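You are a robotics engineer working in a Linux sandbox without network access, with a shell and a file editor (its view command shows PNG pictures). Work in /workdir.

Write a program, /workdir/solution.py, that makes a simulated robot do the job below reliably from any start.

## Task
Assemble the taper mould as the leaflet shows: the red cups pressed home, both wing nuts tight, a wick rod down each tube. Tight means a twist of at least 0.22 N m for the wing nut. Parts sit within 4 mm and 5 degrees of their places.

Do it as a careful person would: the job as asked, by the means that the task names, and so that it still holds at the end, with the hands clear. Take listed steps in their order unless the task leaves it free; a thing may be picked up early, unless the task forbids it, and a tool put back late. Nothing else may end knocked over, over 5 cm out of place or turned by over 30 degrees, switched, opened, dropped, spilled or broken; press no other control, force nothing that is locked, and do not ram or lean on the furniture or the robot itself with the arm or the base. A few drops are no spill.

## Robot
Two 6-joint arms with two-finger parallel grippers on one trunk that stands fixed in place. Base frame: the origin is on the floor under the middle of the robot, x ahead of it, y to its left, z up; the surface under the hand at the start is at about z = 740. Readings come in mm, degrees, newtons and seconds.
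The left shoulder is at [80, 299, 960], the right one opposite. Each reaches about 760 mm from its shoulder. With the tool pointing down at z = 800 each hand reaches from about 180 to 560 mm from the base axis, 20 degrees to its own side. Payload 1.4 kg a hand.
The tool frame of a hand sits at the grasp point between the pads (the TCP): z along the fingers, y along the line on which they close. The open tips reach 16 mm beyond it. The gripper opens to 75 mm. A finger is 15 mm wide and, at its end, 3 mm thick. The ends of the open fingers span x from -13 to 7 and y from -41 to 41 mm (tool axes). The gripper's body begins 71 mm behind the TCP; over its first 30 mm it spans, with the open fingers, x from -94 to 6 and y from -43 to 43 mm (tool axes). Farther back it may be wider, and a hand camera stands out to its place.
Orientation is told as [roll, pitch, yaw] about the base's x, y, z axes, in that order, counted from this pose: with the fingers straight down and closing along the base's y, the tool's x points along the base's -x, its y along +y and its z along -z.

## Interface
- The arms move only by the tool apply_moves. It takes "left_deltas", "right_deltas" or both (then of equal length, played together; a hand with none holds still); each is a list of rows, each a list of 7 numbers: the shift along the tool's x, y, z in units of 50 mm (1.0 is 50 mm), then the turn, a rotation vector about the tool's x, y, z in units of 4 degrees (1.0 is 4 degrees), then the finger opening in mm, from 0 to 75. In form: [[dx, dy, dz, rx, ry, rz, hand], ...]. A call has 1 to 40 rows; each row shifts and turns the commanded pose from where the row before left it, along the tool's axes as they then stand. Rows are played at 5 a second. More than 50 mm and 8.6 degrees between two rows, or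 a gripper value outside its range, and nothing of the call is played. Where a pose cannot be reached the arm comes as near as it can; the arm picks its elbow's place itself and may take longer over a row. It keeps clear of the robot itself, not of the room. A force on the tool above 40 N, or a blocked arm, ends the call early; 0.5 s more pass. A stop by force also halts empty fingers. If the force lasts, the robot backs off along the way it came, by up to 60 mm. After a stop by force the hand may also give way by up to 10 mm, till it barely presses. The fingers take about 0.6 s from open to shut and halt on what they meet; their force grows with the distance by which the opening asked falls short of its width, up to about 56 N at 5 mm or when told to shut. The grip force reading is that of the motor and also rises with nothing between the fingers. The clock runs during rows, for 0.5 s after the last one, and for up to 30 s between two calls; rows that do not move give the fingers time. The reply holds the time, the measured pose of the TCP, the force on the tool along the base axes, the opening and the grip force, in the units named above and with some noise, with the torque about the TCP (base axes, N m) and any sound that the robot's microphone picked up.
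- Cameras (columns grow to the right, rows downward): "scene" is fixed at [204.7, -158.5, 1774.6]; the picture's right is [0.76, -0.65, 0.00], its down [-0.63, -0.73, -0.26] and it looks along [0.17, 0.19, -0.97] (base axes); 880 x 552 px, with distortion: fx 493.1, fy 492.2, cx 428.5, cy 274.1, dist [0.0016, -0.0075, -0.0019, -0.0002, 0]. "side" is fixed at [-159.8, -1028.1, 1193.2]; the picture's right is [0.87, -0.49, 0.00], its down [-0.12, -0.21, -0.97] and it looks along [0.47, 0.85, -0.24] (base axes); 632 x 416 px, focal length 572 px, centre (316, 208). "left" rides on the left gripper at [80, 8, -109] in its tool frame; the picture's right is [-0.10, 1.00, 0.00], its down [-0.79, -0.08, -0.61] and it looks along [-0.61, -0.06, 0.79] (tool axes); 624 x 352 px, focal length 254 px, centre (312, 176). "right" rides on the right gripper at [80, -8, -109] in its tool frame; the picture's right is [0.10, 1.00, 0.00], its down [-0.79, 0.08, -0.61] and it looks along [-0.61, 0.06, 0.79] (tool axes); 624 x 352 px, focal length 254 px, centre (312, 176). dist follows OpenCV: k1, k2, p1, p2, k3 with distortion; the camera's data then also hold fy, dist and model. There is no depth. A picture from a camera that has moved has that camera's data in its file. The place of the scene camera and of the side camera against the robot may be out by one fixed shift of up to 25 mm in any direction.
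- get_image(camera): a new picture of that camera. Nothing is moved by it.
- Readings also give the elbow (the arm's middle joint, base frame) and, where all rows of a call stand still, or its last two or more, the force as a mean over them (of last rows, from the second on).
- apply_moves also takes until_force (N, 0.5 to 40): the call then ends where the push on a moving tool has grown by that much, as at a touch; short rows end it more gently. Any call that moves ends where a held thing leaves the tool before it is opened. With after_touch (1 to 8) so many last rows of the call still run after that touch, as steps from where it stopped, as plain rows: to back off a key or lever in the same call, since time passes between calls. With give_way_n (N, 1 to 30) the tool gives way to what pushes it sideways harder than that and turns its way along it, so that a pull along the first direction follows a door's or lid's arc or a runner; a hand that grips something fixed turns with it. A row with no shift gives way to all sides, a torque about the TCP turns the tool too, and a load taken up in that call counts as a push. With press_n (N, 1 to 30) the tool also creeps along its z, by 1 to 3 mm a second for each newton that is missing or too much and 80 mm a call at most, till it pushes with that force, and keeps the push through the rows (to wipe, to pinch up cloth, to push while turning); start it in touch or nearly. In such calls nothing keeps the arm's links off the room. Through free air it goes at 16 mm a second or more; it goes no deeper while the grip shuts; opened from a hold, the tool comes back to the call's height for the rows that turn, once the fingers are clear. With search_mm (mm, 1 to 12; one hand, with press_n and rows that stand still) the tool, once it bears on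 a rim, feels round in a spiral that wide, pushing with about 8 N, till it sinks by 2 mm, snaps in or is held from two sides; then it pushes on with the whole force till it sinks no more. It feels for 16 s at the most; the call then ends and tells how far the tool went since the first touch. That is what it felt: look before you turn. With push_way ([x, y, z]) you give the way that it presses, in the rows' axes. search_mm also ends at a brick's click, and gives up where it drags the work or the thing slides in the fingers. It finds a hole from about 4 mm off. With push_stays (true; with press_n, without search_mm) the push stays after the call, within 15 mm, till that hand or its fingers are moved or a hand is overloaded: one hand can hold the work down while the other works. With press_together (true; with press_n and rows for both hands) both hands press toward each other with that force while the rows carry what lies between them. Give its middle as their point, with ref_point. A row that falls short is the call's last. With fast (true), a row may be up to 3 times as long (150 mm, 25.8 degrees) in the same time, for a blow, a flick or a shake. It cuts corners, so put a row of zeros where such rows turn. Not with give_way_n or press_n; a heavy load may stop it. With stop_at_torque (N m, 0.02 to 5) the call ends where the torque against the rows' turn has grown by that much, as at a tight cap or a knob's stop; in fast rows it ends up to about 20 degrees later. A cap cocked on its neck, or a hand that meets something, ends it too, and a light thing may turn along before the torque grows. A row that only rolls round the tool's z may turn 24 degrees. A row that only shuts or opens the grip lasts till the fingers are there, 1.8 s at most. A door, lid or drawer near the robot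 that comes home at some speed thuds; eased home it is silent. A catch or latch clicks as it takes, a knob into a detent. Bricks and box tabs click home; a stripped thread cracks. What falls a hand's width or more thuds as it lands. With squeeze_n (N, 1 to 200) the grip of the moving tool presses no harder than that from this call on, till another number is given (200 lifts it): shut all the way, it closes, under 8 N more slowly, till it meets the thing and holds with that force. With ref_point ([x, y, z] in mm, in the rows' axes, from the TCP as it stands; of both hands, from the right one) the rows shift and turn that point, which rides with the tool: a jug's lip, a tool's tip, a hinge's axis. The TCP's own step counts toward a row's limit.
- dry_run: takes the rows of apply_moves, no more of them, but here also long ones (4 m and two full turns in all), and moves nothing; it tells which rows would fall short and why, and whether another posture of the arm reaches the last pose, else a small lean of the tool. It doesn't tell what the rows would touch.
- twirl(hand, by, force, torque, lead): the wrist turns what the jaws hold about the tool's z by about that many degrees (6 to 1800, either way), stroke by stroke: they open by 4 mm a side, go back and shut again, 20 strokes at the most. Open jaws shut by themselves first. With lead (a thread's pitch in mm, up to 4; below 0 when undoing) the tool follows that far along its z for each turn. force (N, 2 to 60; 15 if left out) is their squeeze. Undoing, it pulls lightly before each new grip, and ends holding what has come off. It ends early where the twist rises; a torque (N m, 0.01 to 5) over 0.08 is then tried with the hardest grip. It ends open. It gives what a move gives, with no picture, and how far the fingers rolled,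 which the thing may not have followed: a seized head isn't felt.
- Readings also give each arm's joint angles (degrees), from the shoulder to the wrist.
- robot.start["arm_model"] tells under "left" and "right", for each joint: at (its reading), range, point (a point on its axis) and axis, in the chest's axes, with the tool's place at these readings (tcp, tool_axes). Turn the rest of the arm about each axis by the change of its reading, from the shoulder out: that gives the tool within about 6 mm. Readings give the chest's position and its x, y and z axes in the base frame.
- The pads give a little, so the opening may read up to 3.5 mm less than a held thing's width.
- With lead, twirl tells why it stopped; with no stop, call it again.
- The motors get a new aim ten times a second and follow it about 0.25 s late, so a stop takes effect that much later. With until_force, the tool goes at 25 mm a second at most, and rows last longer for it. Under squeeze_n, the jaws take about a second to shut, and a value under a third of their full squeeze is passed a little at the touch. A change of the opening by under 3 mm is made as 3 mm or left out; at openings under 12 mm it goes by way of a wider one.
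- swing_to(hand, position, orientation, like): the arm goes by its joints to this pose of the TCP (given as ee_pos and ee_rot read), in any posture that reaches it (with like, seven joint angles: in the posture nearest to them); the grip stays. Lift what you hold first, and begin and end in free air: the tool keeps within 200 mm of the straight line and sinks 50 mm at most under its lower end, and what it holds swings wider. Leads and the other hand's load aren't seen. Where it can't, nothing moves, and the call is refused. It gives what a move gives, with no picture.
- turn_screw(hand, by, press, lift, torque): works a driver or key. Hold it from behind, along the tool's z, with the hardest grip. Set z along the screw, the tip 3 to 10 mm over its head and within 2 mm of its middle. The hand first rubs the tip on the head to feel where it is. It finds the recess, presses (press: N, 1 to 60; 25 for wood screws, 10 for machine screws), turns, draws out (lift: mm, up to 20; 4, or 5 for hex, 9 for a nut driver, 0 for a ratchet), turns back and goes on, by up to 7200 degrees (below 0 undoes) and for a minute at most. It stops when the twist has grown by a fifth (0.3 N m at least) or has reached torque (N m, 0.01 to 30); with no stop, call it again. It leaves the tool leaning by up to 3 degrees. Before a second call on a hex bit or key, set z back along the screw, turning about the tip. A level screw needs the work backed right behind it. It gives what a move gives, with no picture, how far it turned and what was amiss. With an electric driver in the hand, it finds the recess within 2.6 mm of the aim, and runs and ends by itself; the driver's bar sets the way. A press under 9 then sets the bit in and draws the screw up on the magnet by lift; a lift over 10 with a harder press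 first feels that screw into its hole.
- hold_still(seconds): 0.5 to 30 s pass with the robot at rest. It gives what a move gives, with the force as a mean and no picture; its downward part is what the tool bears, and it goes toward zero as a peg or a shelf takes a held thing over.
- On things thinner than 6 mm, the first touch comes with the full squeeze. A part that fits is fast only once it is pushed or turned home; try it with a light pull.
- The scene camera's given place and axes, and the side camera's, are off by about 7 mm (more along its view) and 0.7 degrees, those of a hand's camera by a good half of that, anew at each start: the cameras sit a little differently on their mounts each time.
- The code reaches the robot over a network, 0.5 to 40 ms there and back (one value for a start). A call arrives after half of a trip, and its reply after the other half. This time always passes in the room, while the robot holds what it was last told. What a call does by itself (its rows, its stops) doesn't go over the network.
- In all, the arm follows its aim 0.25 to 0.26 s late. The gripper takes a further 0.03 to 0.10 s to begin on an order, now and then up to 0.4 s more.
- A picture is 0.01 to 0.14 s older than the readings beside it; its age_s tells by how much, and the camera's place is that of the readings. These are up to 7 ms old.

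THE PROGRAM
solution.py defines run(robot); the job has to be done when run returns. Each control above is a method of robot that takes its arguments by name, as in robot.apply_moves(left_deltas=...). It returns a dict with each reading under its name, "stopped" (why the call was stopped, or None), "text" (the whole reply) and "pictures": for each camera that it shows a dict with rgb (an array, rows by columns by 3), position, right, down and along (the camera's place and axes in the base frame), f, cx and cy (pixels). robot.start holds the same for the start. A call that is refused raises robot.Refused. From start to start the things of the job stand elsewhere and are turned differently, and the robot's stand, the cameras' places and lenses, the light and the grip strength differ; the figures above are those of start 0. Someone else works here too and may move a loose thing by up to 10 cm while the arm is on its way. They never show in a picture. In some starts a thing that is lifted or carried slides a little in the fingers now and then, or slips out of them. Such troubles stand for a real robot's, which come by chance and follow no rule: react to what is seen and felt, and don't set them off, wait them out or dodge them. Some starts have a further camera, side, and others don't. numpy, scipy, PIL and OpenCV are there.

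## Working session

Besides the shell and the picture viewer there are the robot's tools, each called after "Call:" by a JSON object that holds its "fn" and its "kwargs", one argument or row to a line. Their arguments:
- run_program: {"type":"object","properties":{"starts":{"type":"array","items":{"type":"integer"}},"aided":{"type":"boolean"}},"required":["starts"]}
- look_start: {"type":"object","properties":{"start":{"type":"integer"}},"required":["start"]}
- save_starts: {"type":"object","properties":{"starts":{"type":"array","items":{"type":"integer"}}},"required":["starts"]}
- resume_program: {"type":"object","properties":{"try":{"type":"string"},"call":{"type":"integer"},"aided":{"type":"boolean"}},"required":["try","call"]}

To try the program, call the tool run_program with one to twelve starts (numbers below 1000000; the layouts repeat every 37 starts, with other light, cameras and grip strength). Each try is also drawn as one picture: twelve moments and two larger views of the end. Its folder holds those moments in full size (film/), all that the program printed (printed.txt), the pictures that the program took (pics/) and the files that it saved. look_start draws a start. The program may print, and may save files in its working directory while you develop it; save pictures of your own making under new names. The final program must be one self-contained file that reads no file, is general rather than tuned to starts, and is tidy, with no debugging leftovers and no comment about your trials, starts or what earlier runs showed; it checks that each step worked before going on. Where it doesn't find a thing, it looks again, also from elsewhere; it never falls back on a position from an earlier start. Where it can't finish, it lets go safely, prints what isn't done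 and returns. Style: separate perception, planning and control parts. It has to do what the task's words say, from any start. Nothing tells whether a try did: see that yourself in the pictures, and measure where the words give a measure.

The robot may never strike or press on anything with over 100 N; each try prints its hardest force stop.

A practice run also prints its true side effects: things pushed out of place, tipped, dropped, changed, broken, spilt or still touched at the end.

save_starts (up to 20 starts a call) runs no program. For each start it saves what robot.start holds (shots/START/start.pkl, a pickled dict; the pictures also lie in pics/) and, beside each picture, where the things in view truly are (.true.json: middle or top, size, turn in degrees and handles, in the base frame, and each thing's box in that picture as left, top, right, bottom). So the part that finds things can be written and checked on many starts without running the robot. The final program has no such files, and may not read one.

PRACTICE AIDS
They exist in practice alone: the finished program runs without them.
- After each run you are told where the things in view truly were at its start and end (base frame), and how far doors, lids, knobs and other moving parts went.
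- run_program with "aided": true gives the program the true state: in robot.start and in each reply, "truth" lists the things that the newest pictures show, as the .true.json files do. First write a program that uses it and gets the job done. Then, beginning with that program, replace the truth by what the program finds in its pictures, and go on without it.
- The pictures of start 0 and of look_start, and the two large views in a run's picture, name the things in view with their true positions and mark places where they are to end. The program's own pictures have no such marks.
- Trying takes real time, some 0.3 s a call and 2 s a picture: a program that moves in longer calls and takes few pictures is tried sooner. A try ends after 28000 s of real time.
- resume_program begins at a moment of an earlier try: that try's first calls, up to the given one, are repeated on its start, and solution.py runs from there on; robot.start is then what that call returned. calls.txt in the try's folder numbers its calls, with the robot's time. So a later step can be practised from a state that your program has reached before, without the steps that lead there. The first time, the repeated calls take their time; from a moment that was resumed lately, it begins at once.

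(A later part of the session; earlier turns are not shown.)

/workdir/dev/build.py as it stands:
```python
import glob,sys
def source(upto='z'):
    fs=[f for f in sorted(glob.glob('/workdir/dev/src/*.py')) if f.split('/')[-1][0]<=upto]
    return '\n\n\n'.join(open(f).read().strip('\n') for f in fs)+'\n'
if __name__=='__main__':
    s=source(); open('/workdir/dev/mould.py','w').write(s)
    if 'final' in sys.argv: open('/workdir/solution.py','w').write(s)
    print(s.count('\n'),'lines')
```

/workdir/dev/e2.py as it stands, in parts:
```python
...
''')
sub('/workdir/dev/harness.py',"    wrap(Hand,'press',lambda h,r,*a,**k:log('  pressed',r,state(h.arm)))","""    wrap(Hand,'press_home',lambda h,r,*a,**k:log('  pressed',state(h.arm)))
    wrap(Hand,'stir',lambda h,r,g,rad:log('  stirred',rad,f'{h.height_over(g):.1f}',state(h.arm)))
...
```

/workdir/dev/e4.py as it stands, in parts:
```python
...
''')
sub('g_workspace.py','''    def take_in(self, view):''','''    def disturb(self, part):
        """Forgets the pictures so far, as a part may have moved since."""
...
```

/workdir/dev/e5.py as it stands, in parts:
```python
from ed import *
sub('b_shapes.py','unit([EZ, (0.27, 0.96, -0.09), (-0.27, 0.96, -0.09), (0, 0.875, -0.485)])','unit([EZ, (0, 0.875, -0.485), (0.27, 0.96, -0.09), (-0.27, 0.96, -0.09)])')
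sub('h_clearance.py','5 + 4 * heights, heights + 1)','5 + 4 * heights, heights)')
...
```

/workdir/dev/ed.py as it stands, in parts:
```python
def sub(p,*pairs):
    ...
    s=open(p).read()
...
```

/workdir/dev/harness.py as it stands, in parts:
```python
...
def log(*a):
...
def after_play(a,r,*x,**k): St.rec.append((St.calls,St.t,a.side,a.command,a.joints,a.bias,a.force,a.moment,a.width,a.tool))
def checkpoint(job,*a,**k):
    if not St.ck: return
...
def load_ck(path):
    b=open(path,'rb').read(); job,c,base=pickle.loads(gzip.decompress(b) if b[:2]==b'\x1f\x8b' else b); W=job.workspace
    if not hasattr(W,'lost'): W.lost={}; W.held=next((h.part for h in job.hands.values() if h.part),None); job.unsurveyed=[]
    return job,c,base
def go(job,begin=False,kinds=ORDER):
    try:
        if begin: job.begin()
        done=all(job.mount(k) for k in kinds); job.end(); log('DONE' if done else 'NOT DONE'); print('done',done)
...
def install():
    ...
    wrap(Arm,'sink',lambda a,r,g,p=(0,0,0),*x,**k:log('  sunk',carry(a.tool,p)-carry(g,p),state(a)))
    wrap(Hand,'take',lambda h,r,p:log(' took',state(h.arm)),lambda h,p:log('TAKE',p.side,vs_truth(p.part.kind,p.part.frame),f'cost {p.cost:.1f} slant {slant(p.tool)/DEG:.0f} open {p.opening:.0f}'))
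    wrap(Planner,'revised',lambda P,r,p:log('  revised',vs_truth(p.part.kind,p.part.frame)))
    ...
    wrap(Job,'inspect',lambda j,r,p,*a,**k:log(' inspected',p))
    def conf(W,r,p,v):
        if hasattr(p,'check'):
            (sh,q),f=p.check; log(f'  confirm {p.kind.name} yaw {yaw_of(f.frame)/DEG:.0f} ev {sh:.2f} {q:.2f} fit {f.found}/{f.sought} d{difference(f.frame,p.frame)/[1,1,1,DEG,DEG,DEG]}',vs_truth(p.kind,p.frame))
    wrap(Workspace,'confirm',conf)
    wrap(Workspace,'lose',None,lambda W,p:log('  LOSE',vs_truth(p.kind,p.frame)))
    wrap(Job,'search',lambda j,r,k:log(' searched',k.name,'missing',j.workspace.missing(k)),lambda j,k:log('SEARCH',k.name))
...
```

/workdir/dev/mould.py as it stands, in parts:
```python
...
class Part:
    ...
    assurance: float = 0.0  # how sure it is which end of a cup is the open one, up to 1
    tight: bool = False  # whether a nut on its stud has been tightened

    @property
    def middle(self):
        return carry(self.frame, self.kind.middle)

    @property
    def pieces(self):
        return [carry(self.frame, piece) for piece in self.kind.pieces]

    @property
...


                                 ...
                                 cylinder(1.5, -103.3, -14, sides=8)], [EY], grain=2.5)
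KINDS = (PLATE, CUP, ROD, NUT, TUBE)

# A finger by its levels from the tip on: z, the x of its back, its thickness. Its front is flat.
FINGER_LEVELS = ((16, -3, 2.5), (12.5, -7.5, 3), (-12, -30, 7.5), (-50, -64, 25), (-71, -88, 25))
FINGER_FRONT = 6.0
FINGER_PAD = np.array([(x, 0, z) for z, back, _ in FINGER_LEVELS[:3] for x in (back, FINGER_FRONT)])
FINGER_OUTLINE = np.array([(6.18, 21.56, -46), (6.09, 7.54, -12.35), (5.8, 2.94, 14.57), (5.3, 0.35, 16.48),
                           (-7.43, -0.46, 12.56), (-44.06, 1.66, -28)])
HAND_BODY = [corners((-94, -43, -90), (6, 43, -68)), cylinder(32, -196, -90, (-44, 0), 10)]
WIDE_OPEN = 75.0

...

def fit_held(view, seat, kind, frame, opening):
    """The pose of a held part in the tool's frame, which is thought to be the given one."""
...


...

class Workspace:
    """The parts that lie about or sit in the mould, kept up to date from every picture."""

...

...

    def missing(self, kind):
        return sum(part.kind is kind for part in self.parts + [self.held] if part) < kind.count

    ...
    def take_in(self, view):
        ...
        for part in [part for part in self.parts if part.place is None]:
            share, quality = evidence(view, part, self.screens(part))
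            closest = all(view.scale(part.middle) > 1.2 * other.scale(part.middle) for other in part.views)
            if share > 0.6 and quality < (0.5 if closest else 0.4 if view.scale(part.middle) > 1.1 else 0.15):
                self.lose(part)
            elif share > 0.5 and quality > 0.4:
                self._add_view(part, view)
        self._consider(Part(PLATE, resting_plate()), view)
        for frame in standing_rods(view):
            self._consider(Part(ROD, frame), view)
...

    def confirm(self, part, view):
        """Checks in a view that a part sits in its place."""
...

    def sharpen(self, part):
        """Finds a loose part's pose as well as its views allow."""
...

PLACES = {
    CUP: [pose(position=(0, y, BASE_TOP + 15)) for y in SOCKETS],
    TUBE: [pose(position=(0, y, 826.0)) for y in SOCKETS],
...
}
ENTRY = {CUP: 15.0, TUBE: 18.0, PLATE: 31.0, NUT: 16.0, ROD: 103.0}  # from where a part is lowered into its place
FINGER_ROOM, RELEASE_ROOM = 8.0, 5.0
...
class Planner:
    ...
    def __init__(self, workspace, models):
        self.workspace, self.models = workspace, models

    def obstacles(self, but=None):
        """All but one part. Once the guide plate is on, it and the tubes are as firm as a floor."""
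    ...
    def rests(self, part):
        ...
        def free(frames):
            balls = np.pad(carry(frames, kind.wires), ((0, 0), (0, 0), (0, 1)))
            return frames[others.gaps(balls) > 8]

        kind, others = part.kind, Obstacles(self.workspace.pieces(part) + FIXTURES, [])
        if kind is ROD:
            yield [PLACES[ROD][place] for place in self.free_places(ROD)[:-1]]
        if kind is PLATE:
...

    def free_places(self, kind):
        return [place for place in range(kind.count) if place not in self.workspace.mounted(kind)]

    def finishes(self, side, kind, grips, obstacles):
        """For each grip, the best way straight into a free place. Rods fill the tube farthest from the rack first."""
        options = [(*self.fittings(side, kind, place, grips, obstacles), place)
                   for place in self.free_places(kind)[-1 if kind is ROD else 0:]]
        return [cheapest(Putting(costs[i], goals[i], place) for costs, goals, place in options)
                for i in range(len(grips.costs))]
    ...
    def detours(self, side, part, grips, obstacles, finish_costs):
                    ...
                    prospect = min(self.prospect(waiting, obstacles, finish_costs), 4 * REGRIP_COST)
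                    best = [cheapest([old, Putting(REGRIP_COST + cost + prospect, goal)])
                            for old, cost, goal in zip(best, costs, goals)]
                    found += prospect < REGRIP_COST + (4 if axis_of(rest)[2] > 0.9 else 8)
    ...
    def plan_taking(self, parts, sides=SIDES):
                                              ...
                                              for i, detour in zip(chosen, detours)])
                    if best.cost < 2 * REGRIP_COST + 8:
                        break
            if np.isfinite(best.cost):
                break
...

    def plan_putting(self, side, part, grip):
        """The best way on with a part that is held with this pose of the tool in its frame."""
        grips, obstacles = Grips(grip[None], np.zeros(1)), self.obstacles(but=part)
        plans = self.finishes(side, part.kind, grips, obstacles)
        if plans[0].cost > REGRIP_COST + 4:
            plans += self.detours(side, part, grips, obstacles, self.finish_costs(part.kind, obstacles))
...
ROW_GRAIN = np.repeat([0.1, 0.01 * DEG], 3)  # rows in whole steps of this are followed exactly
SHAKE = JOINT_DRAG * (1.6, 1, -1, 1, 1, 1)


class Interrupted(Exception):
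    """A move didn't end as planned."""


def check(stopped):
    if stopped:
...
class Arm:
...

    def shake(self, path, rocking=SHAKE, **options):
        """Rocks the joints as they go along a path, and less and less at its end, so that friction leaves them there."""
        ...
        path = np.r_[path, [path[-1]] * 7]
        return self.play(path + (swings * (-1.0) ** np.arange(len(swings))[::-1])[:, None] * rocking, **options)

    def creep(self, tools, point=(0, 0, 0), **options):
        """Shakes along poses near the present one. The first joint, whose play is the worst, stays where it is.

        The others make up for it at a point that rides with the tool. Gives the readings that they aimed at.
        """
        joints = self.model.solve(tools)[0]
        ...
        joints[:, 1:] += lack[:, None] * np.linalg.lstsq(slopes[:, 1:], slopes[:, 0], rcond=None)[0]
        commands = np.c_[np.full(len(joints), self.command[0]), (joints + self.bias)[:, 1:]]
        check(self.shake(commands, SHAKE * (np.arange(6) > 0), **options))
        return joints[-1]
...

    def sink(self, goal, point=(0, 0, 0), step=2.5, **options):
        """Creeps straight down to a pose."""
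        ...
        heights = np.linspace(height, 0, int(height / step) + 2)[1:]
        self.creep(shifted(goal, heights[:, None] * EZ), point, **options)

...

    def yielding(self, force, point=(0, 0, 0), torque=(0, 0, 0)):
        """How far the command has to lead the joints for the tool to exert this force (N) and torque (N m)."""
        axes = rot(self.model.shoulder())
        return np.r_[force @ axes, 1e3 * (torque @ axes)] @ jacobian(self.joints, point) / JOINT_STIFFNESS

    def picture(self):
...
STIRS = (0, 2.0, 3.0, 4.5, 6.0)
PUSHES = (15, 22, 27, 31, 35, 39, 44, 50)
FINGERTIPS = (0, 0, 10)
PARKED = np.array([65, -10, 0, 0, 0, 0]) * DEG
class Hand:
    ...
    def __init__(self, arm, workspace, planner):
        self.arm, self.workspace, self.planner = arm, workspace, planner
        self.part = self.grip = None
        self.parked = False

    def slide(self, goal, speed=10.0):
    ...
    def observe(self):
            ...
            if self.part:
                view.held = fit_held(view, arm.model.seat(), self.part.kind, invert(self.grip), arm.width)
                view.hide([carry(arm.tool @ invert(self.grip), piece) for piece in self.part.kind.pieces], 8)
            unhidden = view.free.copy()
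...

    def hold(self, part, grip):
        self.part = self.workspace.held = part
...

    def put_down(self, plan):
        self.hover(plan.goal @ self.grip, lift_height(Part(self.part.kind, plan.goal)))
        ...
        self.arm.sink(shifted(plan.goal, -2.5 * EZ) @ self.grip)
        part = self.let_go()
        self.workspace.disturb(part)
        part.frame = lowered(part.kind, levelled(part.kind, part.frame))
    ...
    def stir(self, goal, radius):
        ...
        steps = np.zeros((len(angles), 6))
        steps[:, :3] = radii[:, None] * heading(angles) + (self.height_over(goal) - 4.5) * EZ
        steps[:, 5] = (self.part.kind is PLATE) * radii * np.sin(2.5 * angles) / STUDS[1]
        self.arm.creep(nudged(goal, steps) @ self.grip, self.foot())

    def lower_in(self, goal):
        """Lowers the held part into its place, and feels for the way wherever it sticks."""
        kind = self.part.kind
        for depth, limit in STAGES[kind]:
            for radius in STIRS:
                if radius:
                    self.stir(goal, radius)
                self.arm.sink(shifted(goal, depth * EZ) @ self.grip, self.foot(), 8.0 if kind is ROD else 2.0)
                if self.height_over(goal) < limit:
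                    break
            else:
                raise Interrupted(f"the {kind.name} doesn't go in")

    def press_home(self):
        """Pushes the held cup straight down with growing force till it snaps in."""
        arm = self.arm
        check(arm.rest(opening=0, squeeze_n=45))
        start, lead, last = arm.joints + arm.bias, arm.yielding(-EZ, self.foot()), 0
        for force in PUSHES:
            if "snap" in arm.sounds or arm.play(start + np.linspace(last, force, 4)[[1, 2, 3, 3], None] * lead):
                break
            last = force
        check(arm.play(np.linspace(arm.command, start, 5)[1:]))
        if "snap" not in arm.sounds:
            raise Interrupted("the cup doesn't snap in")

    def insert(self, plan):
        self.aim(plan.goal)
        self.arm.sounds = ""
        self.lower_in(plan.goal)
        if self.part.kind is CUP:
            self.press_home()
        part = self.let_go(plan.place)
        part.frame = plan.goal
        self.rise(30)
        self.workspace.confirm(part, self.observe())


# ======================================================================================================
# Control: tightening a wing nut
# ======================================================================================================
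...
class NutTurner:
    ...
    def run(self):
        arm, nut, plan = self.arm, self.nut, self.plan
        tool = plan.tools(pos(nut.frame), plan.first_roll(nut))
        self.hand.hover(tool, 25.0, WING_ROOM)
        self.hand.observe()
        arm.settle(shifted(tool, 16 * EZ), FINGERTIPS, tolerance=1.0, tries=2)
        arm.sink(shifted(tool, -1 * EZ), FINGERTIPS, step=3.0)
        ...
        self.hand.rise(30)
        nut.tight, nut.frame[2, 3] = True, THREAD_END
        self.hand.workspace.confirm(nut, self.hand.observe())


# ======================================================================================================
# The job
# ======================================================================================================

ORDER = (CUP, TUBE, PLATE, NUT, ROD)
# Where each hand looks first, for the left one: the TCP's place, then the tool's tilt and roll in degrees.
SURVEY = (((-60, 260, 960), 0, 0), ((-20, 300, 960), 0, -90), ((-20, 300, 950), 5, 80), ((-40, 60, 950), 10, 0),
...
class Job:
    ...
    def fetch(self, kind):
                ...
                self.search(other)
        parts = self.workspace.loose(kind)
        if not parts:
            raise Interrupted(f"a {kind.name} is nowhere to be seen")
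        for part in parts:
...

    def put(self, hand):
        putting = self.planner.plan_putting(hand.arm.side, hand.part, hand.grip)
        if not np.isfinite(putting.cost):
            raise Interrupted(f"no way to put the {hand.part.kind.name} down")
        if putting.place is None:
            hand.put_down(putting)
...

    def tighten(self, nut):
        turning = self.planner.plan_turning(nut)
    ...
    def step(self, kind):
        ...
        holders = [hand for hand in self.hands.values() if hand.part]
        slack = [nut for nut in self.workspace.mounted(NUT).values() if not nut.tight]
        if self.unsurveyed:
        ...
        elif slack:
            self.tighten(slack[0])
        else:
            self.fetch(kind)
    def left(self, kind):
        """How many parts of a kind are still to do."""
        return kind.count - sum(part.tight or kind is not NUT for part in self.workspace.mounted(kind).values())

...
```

```bash
cd /workdir
cd dev; python3 - <<'EOF'
from ed import *
# ---- shapes
sub('b_shapes',"    tight: bool = False  # whether a nut on its stud has been tightened\n","    fast: bool = False  # whether a cup has been pressed home, or a nut tightened\n",
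'''    @property
    def middle(self):
        return carry(self.frame, self.kind.middle)
''','''    @property
    def slack(self):
        return self.place is not None and self.kind in (CUP, NUT) and not self.fast

    @property
    def middle(self):
        return carry(self.frame, self.kind.middle)
''',
"KINDS = (PLATE, CUP, ROD, NUT, TUBE)\n","""KINDS = (PLATE, CUP, ROD, NUT, TUBE)
ORDER = (CUP, TUBE, PLATE, NUT, ROD)  # as on the leaflet
PLACES = {
    CUP: [pose(position=(0, y, BASE_TOP + 15)) for y in SOCKETS],
    TUBE: [pose(position=(0, y, 826.0)) for y in SOCKETS],
    PLATE: [pose(about(EZ, np.pi / 2), (0, 0, POST_TOP + 4))],
    NUT: [pose(position=(0, y, THREAD_START)) for y in STUDS],
    ROD: [pose(position=(0, y, 874.0)) for y in SOCKETS],
}
""")
between('i_plans',"\nPLACES = {","ENTRY = {","")
sub('p_job',"ORDER = (CUP, TUBE, PLATE, NUT, ROD)\n","")
# ---- parts
between('f_parts',"def fit_held(",None,'''def outline_share(view, part, screens):
    """The share of a part's outline that a view shows about where it should be."""
    fit = fit_part(Part(part.kind, part.frame, [view]), [part.frame], spread((2, 2, 0.5), (1, 1, 4)), screens)
    return fit.found / max(fit.sought, 20)


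def fit_held(view, seat, kind, frame, opening):
    """The pose of a held part in the tool's frame. It is thought to be the given one, but may have slid or swung."""
    close = copy.copy(view)
    close.camera, close.free = seat, np.ones_like(view.free)
    part, screens = Part(kind, frame, [close]), bounds(finger_pieces(opening) + HAND_BODY)
    doubt, pads = spread((1.2, 0.6, 1.2), (1.0, 2.0, 1.0)), pose(position=(-1, 0, 8))
    fit = fit_part(part, [frame], doubt, screens, (6, 3, 2))
    if fit.share < 0.45:
        x, z, swung = grid([-4, 0, 4], [-5, 0, 5], np.arange(-3, 4) * min(250 / kind.radius, 13) * DEG)
        moves = pads @ pose(about(EY, swung), np.c_[x, 0 * x, z]) @ invert(pads)
        other = fit_part(part, moves @ frame, doubt, screens, (6, 3, 2))
        fit = other if other.share > 0.6 and other.found > fit.found + 15 else fit
    return fit
''')
# ---- workspace
between('g_workspace',"    def confirm(self, part, view):","    def sharpen",'''    def _shown_in_place(self, part, view):
        """How much of a mounted part a view should show, and how well its colour and its outline do show there.

        Takes note of how a nut or a rod is turned, and how high a nut stands.
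        """
        screens = self.screens(part)
        if part.kind in (NUT, ROD) and view.shows(part.middle):
            heights = np.linspace(THREAD_END, THREAD_START, 4) if part.kind is NUT else pos(part.frame)[2:]
            yaw, height = grid(np.arange(0, 180, 5) * DEG, heights)
            frames = pose(about(EZ, yaw), np.c_[0 * yaw, 0 * yaw + part.frame[1, 3], height])
            best = frames[np.argsort(-Patch(view, part.kind, part.middle, screens).scores(frames))[:8]]
            fit = fit_part(Part(part.kind, part.frame, [view]), best, spread((0.6, 0.6, 1.5), (1, 1, 5)), screens)
            height = np.clip(pos(fit.frame)[2], heights[0], heights[-1])
            part.frame = pose(about(EZ, yaw_of(fit.frame)), (0, part.frame[1, 3], height))
        return *evidence(view, part, screens), outline_share(view, part, screens)

    def confirm(self, part, view):
        """Checks in a view that a part sits in its place."""
        if view is not None:
            share, quality, outline = self._shown_in_place(part, view)
            if share > 0.3 and quality < 0.2 and outline < 0.3:
                self.lose(part)
                raise Interrupted(f"the {part.kind.name} isn't in its place")

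    def find_mounted(self, view):
        """Looks in their places for missing parts of the kind whose turn it is."""
        for kind in [kind for kind in ORDER if self.free_places(kind)][:1]:
            for place in self.free_places(kind):
                part = Part(kind, PLACES[kind][place], place=place)
                if self.missing(kind) and view.shows(part.middle) and view.scale(part.middle) > 0.7:
                    if min(self._shown_in_place(part, view)) > 0.55:
                        self.parts.append(part)

''')
sub('g_workspace','''    def missing(self, kind):''','''    def free_places(self, kind):
        return [place for place in range(kind.count) if place not in self.mounted(kind)]

    def missing(self, kind):''',
'''            share, quality = evidence(view, part, self.screens(part))
            closest''','''            share, quality = evidence(view, part, self.screens(part))
            if share > 0.5 and quality < 0.5 and outline_share(view, part, self.screens(part)) > 0.36:
                quality = 0.5
            closest''',
'''        self._consider(Part(PLATE, resting_plate()), view)
''','''        self.find_mounted(view)
        self._consider(Part(PLATE, resting_plate()), view)
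''')
sub('g_workspace',"def find_mounted","def _find_mounted","self.find_mounted","self._find_mounted")
between('m_arm',"class Interrupted","def check","")
sub('g_workspace',"class Workspace:",'''class Interrupted(Exception):
    """A step didn't go as planned."""


class Workspace:''')
# ---- plans
between('i_plans',"    def free_places(self, kind):","    def finishes","")
sub('i_plans',"self.free_places(ROD)","self.workspace.free_places(ROD)","self.free_places(kind)","self.workspace.free_places(kind)",
"        self.workspace, self.models = workspace, models\n","""        self.workspace, self.models = workspace, models
        self.used_rests = []  # those of the part that is being worked on; none is used twice
""",
"""            return frames[others.gaps(balls) > 8]
""","""            used = np.array(self.used_rests + [part.frame])[:, None]
            again = (norm(pos(frames) - pos(used)) < 20) & (angle_between(axis_of(frames), axis_of(used)) < 25 * DEG)
            return frames[(others.gaps(balls) > 8) & ~again.any(0)]
""",
"""                    best = [cheapest([old, Putting(REGRIP_COST + cost + prospect, goal)])
""","""                    place = next((i for i, frame in enumerate(PLACES[kind]) if frame is rest), None)
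                    best = [cheapest([old, Putting(REGRIP_COST + cost + prospect, goal, place)])
""",
"""                    if best.cost < 2 * REGRIP_COST + 8:
                        break
""","",
'''    def plan_putting(self, side, part, grip):
        """The best way on with a part that is held with this pose of the tool in its frame."""
        grips, obstacles = Grips(grip[None], np.zeros(1)), self.obstacles(but=part)
        plans = self.finishes(side, part.kind, grips, obstacles)
''','''    def plan_pressing(self, part):
        """The most upright way to grip a part that sits in its place."""
        plans, grips = [], GRIPS[part.kind]
        for side in self.models:
            costs, tools = self.takings(side, part, grips, self.obstacles(but=part))
            costs += (slant(tools) / (15 * DEG)) ** 2
            plans.append(Taking(costs.min(), side, part, tools[costs.argmin()], grips.tools[costs.argmin()]))
        return cheapest(plans)

    def plan_putting(self, side, part, grip, handicap=0.0):
        """The best way on with a part that is held with this pose of the tool in its frame.

        The handicap counts against putting it straight into its place.
        """
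        grips, obstacles = Grips(grip[None], np.zeros(1)), self.obstacles(but=part)
        plans = self.finishes(side, part.kind, grips, obstacles)
        plans[0].cost += handicap
''')
# ---- arm
sub('m_arm','''    def creep(self, tools, point=(0, 0, 0), **options):''','''    def creep(self, tools, point=(0, 0, 0), weight=0.0):''',
'''        The others make up for it at a point that rides with the tool. Gives the readings that they aimed at.
''','''        The others make up for it at a point that rides with the tool, and bear down on it with a weight (N).
        Gives the readings that they aimed at.
''',
"(joints + self.bias)[:, 1:]]\n        check(self.shake(commands, SHAKE * (np.arange(6) > 0), **options))","(joints + self.bias)[:, 1:]]\n        check(self.shake(commands + self.yielding(-weight * EZ, point), SHAKE * (np.arange(6) > 0)))",
"def sink(self, goal, point=(0, 0, 0), step=2.5, **options):","def sink(self, goal, point=(0, 0, 0), step=2.5):",
"heights[:, None] * EZ), point, **options)","heights[:, None] * EZ), point)",
"def shake(self, path, rocking=SHAKE, **options):","def shake(self, path, rocking=SHAKE):","* rocking, **options)","* rocking)",
'''    def yielding(self, force, point=(0, 0, 0), torque=(0, 0, 0)):
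        """How far the command has to lead the joints for the tool to exert this force (N) and torque (N m)."""
        axes = rot(self.model.shoulder())
        return np.r_[force @ axes, 1e3 * (torque @ axes)] @ jacobian(self.joints, point) / JOINT_STIFFNESS
''','''    def yielding(self, force, point):
        """How far the command has to lead the joints for a point that rides with the tool to exert this force."""
        return force @ rot(self.model.shoulder()) @ jacobian(self.joints, point)[:3] / JOINT_STIFFNESS

    def push(self, force, point, aslant=0.0):
        """Pushes down with a point of the tool for a moment; a little outward too, where that spares the wrist."""
        shoulder = self.model.shoulder()
        lever = carry(self.tool, point) - carry(shoulder, chain(self.joints)[0][3])
        outward = unit((pos(self.tool) - pos(shoulder)) * (1, 1, 0))
        way = np.clip(lever @ outward / -lever[2], 0, aslant) * outward - EZ
        check(self.play(self.command + PULSE[:, None] * self.yielding(force * way, point)))

    def heard(self, sound):
        """Whether a sound came since it was last asked for."""
        came, self.sounds = sound in self.sounds, self.sounds.replace(sound, "")
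        return came
''',
"SHAKE = JOINT_DRAG * (1.6, 1, -1, 1, 1, 1)\n","SHAKE = JOINT_DRAG * (1.6, 1, -1, 1, 1, 1)\nPULSE = np.array([0.25, 0.5, 0.7, 0.85, 1, 1, 0.75, 0.5, 0.25, 0])\n")
# ---- hand
sub('n_hand',"PUSHES = (15, 22, 27, 31, 35, 39, 44, 50)\n","""PUSHES = (22, 28, 33, 38, 43)  # N, as reckoned from the joints' stiffness
SLID = {CUP: 6.0, TUBE: 4.5, PLATE: 3.0, NUT: 1.0, ROD: 5.0}  # the least shift in the fingers that a picture can tell
""",
"""        self.part = self.grip = None
        self.parked = False
""","""        self.part = self.grip = self.place = None
        self.parked, self.failures = False, 0
""",
"""                view.held = fit_held(view, arm.model.seat(), self.part.kind, invert(self.grip), arm.width)
""","""                self.follow_part(view)
""")
between('n_hand',"    def hold(self, part, grip):","    def put_down",'''    def follow_part(self, view):
        """Takes note if a view shows that the held part has moved in the fingers."""
        kind, frame = self.part.kind, invert(self.grip)
        if self.arm.width < 0.6 * widths(kind, self.grip) - 2:
            self.failures += 1
        fit = fit_held(view, self.arm.model.seat(), kind, frame, self.arm.width)
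        view.held = fit
        if fit.share > 0.55 and norm(carry(fit.frame, kind.vertices) - carry(frame, kind.vertices)).max() > SLID[kind]:
            self.grip = invert(fit.frame)

    def hold(self, part, grip):
        self.part = self.workspace.held = part
        self.grip, self.failures = grip, 0

    def listen(self):
        """A pop tells that a tube has drawn its cup out of the socket."""
        if self.arm.heard("pop"):
            for place, cup in self.workspace.mounted(CUP).items():
                cup.fast &= self.place not in (place, None)

    def recover(self):
        """Gets back into free air after a move that went wrong."""
        self.arm.rest(2)
        self.failures += 1
        if self.part and self.arm.width < 1.2:
            self.part.frame = self.arm.tool @ invert(self.grip)
            self.workspace.disturb(self.part)
            self.workspace.lose(self.part)
            self.hold(None, None)
        self.arm.follow(self.arm.line(shifted(self.arm.tool, 35 * EZ)), 12)
        if not self.arm.command_known:
            self.arm.anchor()
        self.listen()

    def grasp(self, plan):
        arm, part = self.arm, plan.part
        for height in (75.0, 28.0)[part.place is not None:]:
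            self.hover(plan.tool, height, plan.opening)
            view = self.observe()
            if part.place is not None:
                self.workspace.confirm(part, view)
            plan = self.planner.revised(plan)
        low = tip_clearance(plan.tool, plan.opening) < 2.5
        arm.settle(shifted(plan.tool, (9 if part.kind is NUT else 16) * EZ), FINGERTIPS, tolerance=1.0, tries=3)
        arm.sink(shifted(plan.tool, -(4 if low else 1) * EZ), FINGERTIPS, step=3.0)
        check(arm.rest(opening=0, squeeze_n=SQUEEZE[part.kind]))
        self.workspace.disturb(part)
        if not -(10 if part.kind is CUP else 5) < arm.width - widths(part.kind, plan.grip) < 4 or arm.width < 1.2:
            width = arm.width
            arm.rest(opening=plan.opening)
            self.workspace.lose(part)
            raise Interrupted(f"the fingers shut to {width} mm on the {part.kind.name}")
        self.workspace.parts.remove(part)
        self.hold(part, displaced(plan.grip, plan.tool, arm.tool))
        self.place, part.place = None, None

    def take(self, plan):
        self.grasp(plan)
        self.observe()
        self.rise(lift_height(self.part))

    def let_go(self, place=None):
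        arm, part = self.arm, self.part
        part.frame, part.views, part.place = arm.tool @ invert(self.grip), [], place
        check(arm.rest(opening=widths(part.kind, self.grip) + 2 * RELEASE_ROOM))
        self.workspace.parts.append(part)
        self.hold(None, None)
        return part

''')
sub('n_hand',"        part = self.let_go()\n","        self.planner.used_rests.append(plan.goal)\n        part = self.let_go()\n",
"(self.height_over(goal) - 4.5) * EZ","(self.height_over(goal) - 0.7) * EZ",
"self.arm.creep(nudged(goal, steps) @ self.grip, self.foot())","self.arm.creep(nudged(goal, steps) @ self.grip, self.foot(), weight=1.6)")
between('n_hand',"    def lower_in(self, goal):",None,'''    def lower_in(self, goal):
        """Lowers the held part into its place, and feels for the way wherever it sticks."""
        kind = self.part.kind
        for depth, limit in STAGES[kind]:
            for radius in STIRS:
                if radius:
                    self.stir(goal, radius)
                self.arm.sink(shifted(goal, depth * EZ) @ self.grip, self.foot(), 8.0 if kind is ROD else 2.0)
                if self.height_over(goal) > limit and radius > 2 and kind in (CUP, TUBE):
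                    self.arm.push(2.5 * radius, self.foot())
                if self.height_over(goal) < limit:
                    break
            else:
                raise Interrupted(f"the {kind.name} doesn't go in")
        self.observe()
        askew = angle_between(axis_of(self.arm.tool @ invert(self.grip)), EZ) > 12 * DEG
        if askew or self.height_over(goal) > STAGES[kind][-1][1] + 1.5:
            raise Interrupted(f"the {kind.name} has given way in the fingers")

    def press_home(self, cup):
        """Pushes the held cup, or the tube in it, down with growing force till the cup snaps in."""
        check(self.arm.rest(opening=0, squeeze_n=45))
        for force in PUSHES:
            if not cup.fast:
                self.arm.push(force, self.foot(), aslant=0.3)
                cup.fast = self.arm.heard("snap")

    def leave(self, goal, place):
        """Lets go of a part that is in its place, and checks that it stays there."""
        part = self.let_go(place)
        part.frame = goal
        self.rise(30)
        self.listen()
        self.workspace.confirm(part, self.observe())

    def insert(self, plan):
        self.place = plan.place
        self.aim(plan.goal)
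        self.arm.heard("snap")
        self.lower_in(plan.goal)
        self.listen()
        if self.part.kind in (CUP, TUBE):
            cup = self.workspace.mounted(CUP)[plan.place] if self.part.kind is TUBE else self.part
            cup.fast |= self.arm.heard("snap")
            if not cup.fast and slant(self.arm.tool) < 35 * DEG:
                self.press_home(cup)
        self.leave(plan.goal, plan.place)
        self.planner.used_rests = []

    def press(self, plan, cup):
        """Grips a cup that sits in its socket, or the tube in it, and presses it home.

        One that doesn't snap under the hardest push was home already.
        """
        goal, place = plan.part.frame, cup.place
        self.grasp(plan)
        self.place = place
        self.press_home(cup)
        cup.fast |= self.height_over(goal) < 2.5
        self.leave(goal, place)
''')
sub('o_nuts',"""        self.hand.observe()
        arm.settle(""","""        self.hand.workspace.confirm(nut, self.hand.observe())
        if abs(plan.first_roll(nut) - self.roll) > 10 * DEG:
            check(self.sweep(plan.first_roll(nut), 25.0))
        tool = plan.tools(pos(nut.frame), plan.first_roll(nut))
        arm.settle(""",
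"""        tool = plan.tools(pos(nut.frame), plan.first_roll(nut))
        self.hand.hover(tool, 25.0, WING_ROOM)
""","""        self.hand.hover(plan.tools(pos(nut.frame), plan.first_roll(nut)), 25.0, WING_ROOM)
""",
"""        nut.tight, nut.frame[2, 3] = True, THREAD_END
        self.hand.workspace.confirm(nut, self.hand.observe())
""","""        nut.frame[2, 3] = THREAD_END
        self.hand.workspace.confirm(nut, self.hand.observe())
        nut.fast = nut.frame[2, 3] < THREAD_END + 3
""")
# ---- job
sub('p_job',"""        parts = self.workspace.loose(kind)
        if not parts:
""","""        parts, free = self.workspace.loose(kind), self.workspace.free_places(kind)
        if not free or any(part.slack for part in self.workspace.parts):
            return
        if kind is ROD:
            parts += [rod for place, rod in self.workspace.mounted(ROD).items() if place < free[-1]]
        if not parts:
""",
"""    def put(self, hand):
        putting = self.planner.plan_putting(hand.arm.side, hand.part, hand.grip)
""","""    def put(self, hand):
        \"\"\"Puts a held part into its place, or down for a new grip if it has to be or if this grip fails.\"\"\"
        handicap = 4 * REGRIP_COST * max(hand.failures - (1 if hand.part.kind in (CUP, TUBE, NUT) else 3), 0)
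        putting = self.planner.plan_putting(hand.arm.side, hand.part, hand.grip, handicap)
""",
"""    def tighten(self, nut):""","""    def press(self, cup):
        taking = self.planner.plan_pressing(self.workspace.mounted(TUBE).get(cup.place, cup))
        if not np.isfinite(taking.cost):
            raise Interrupted("no way to press the cup")
        self.hand(taking.side).press(taking, cup)

    def tighten(self, nut):""",
"[nut for nut in self.workspace.mounted(NUT).values() if not nut.tight]","[part for part in self.workspace.parts if part.slack]",
"            self.tighten(slack[0])\n","            (self.press if slack[0].kind is CUP else self.tighten)(slack[0])\n",
"sum(part.tight or kind is not NUT for part in","sum(not part.slack for part in")
sub('i_plans','''        options = [(*self.fittings(side, kind, place, grips, obstacles), place)
                   for place in self.workspace.free_places(kind)[-1 if kind is ROD else 0:]]
''','''        free = self.workspace.free_places(kind)
        urgent = [place for place, cup in self.workspace.mounted(CUP).items() if cup.slack and place in free]
        options = [(*self.fittings(side, kind, place, grips, obstacles), place)
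                   for place in (free[-1:] if kind is ROD else urgent or free)]
''','''"""For each grip, the best way straight into a free place. Rods fill the tube farthest from the rack first."""''',
'''"""For each grip, the best way straight into a free place.

        Rods fill the tube farthest from the rack first. A tube that has drawn a cup out goes back to that socket.
        """''')
sub('/workdir/dev/harness.py',"    def conf(W,r,p,v):\n","""    wrap(Workspace,'_shown_in_place',lambda W,r,p,v:log(f'  confirm {p.kind.name} yaw {yaw_of(p.frame)/DEG:.0f} ev '+' '.join('%.2f'%x for x in r),vs_truth(p.kind,p.frame)) if p in W.parts or min(r)>.4 else None)
    wrap(Arm,'push',lambda a,r,f,*x,**k:log('  pushed',f,state(a)))
    def conf(W,r,p,v):
""","    wrap(Workspace,'confirm',conf)\n","",
"wrap(Hand,'take',lambda h,r,p:log(' took'","wrap(Hand,'grasp',lambda h,r,p:log(' took'",
"W=job.workspace\n","""W=job.workspace
    if not hasattr(job.planner,'used_rests'):
        job.planner.used_rests=[]
        for h in job.hands.values(): h.place=None; h.failures=0; h.arm.sounds=''
        for p in W.parts: p.fast=p.__dict__.get('tight',False) or (p.kind is CUP and p.place is not None)
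""")
EOF
python3 build.py; python3 -c "import mould"; cat t17.py
```

```text
2560 lines
"""planner on true layouts"""
from t14 import *
def true_parts(s,rng):
    P=[]
    for t in truth(s):
        k=kind_of(t); c=t['c']
        if k is None: continue
        if k is ROD: f=racked_rod(c[0])
        elif k is PLATE: f=resting_plate()
        elif k is NUT:
            R=about(EZ,t['yaw']*DEG)@about(EX,t['tilt']*DEG)
            if t['tilt'] in(95,153,154): R=R@about(EZ,22*DEG)
            f=lowered(k,pose(R,c-R@[0,0,5]))
        elif t['tilt']<5: f=pose(position=c)
        else:
            out=np.array([np.sign(c[0]),0,0.]) if abs(c[1])<385 and abs(c[0])>160 else EY
            if k is TUBE: f=pose(swing(EZ,out),c)
            else: f=pose(turn(np.cross(EZ,out)*t['tilt']*DEG),c)
        P.append(Part(k,f))
    return P
def world(s):
    rng=np.random.default_rng(0); v=SV[s][1]; W=Workspace(v.B,rng); W.prepare(prep(v),'scene'); W.parts=true_parts(s,rng)
    M={a:ArmModel(sh,pose(position=(80,0,-109))) for a,sh in zip(SIDES,v.arms)}
    return W,Planner(W,M)
SV=pickle.load(open('/workdir/tmp/sv.pkl','rb'))
if __name__=='__main__':
  kinds=[k for k in(CUP,TUBE,PLATE,NUT,ROD)]; only=os.environ.get("K")
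  for s in map(int,sys.argv[1:]):
    W,P=world(s); t0=time.time(); o=f'{s} {base_of(s)[:2].astype(int)}'
    for k in kinds:
        o+=" "+k.name.split()[-1][0].upper()+":"; n=0
        if only and o[-2] not in only:
            for p,i in zip(W.loose(k),P.free_places(k)): p.frame=PLACES[k][i]; p.place=i
        while W.loose(k) and n<10:
            n+=1; tk=P.plan_taking(W.loose(k))
            if not np.isfinite(tk.cost):
                o+=' FAIL'+str([(p.middle[:2].astype(int).tolist(),round(p.tilt/DEG)) for p in W.loose(k)])
                for p,i in zip(W.loose(k),P.free_places(k)): p.frame=PLACES[k][i]; p.place=i
                break
            pt=P.plan_putting(tk.side,tk.part,tk.grip)
            if not np.isfinite(pt.cost): o+=' NOPUT'; break
            o+=f" {tk.side[0]}{slant(tk.tool)/DEG:.0f}>{slant(pt.goal@tk.grip)/DEG:.0f}"
            if k is PLATE: o+=f' sk{np.arcsin(abs(tk.tool[2,1]))/DEG:.0f} off{abs(pos(tk.tool@pose(position=(-4,0,1)))[1]):.0f}'
            if pt.place is None:
                o+='s'; f=pt.goal
                if k is PLATE: o+=str(pos(f)[:2].astype(int))+str(round(yaw_of(f)/DEG))
                if k in(NUT,CUP) and axis_of(f)[2]>.7: f=pose(swing(axis_of(f),EZ)@rot(f),pos(f))
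                tk.part.frame=pt.goal if k is ROD and axis_of(f)[2]>.7 else lowered(k,levelled(k,f))
                if tk.part.tilt>.1: o+='L'
            else: tk.part.frame,tk.part.place=pt.goal,pt.place
    print(o,f'{time.time()-t0:.0f}s',flush=True)
```

```bash
cd /workdir; wc -l dev/src/*.py; cat dev/full.py
```

```text
   130 dev/src/a_geometry.py
   175 dev/src/b_shapes.py
   163 dev/src/c_kinematics.py
   240 dev/src/d_edges.py
   106 dev/src/e_board.py
   357 dev/src/f_parts.py
   168 dev/src/g_workspace.py
   105 dev/src/h_clearance.py
   420 dev/src/i_plans.py
   202 dev/src/m_arm.py
   232 dev/src/n_hand.py
    71 dev/src/o_nuts.py
   171 dev/src/p_job.py
  2540 total
import sys
sys.path.insert(0,'/workdir/dev')
from harness import *
install()
def run(robot):
    go(Job(spy(robot)),True)
```

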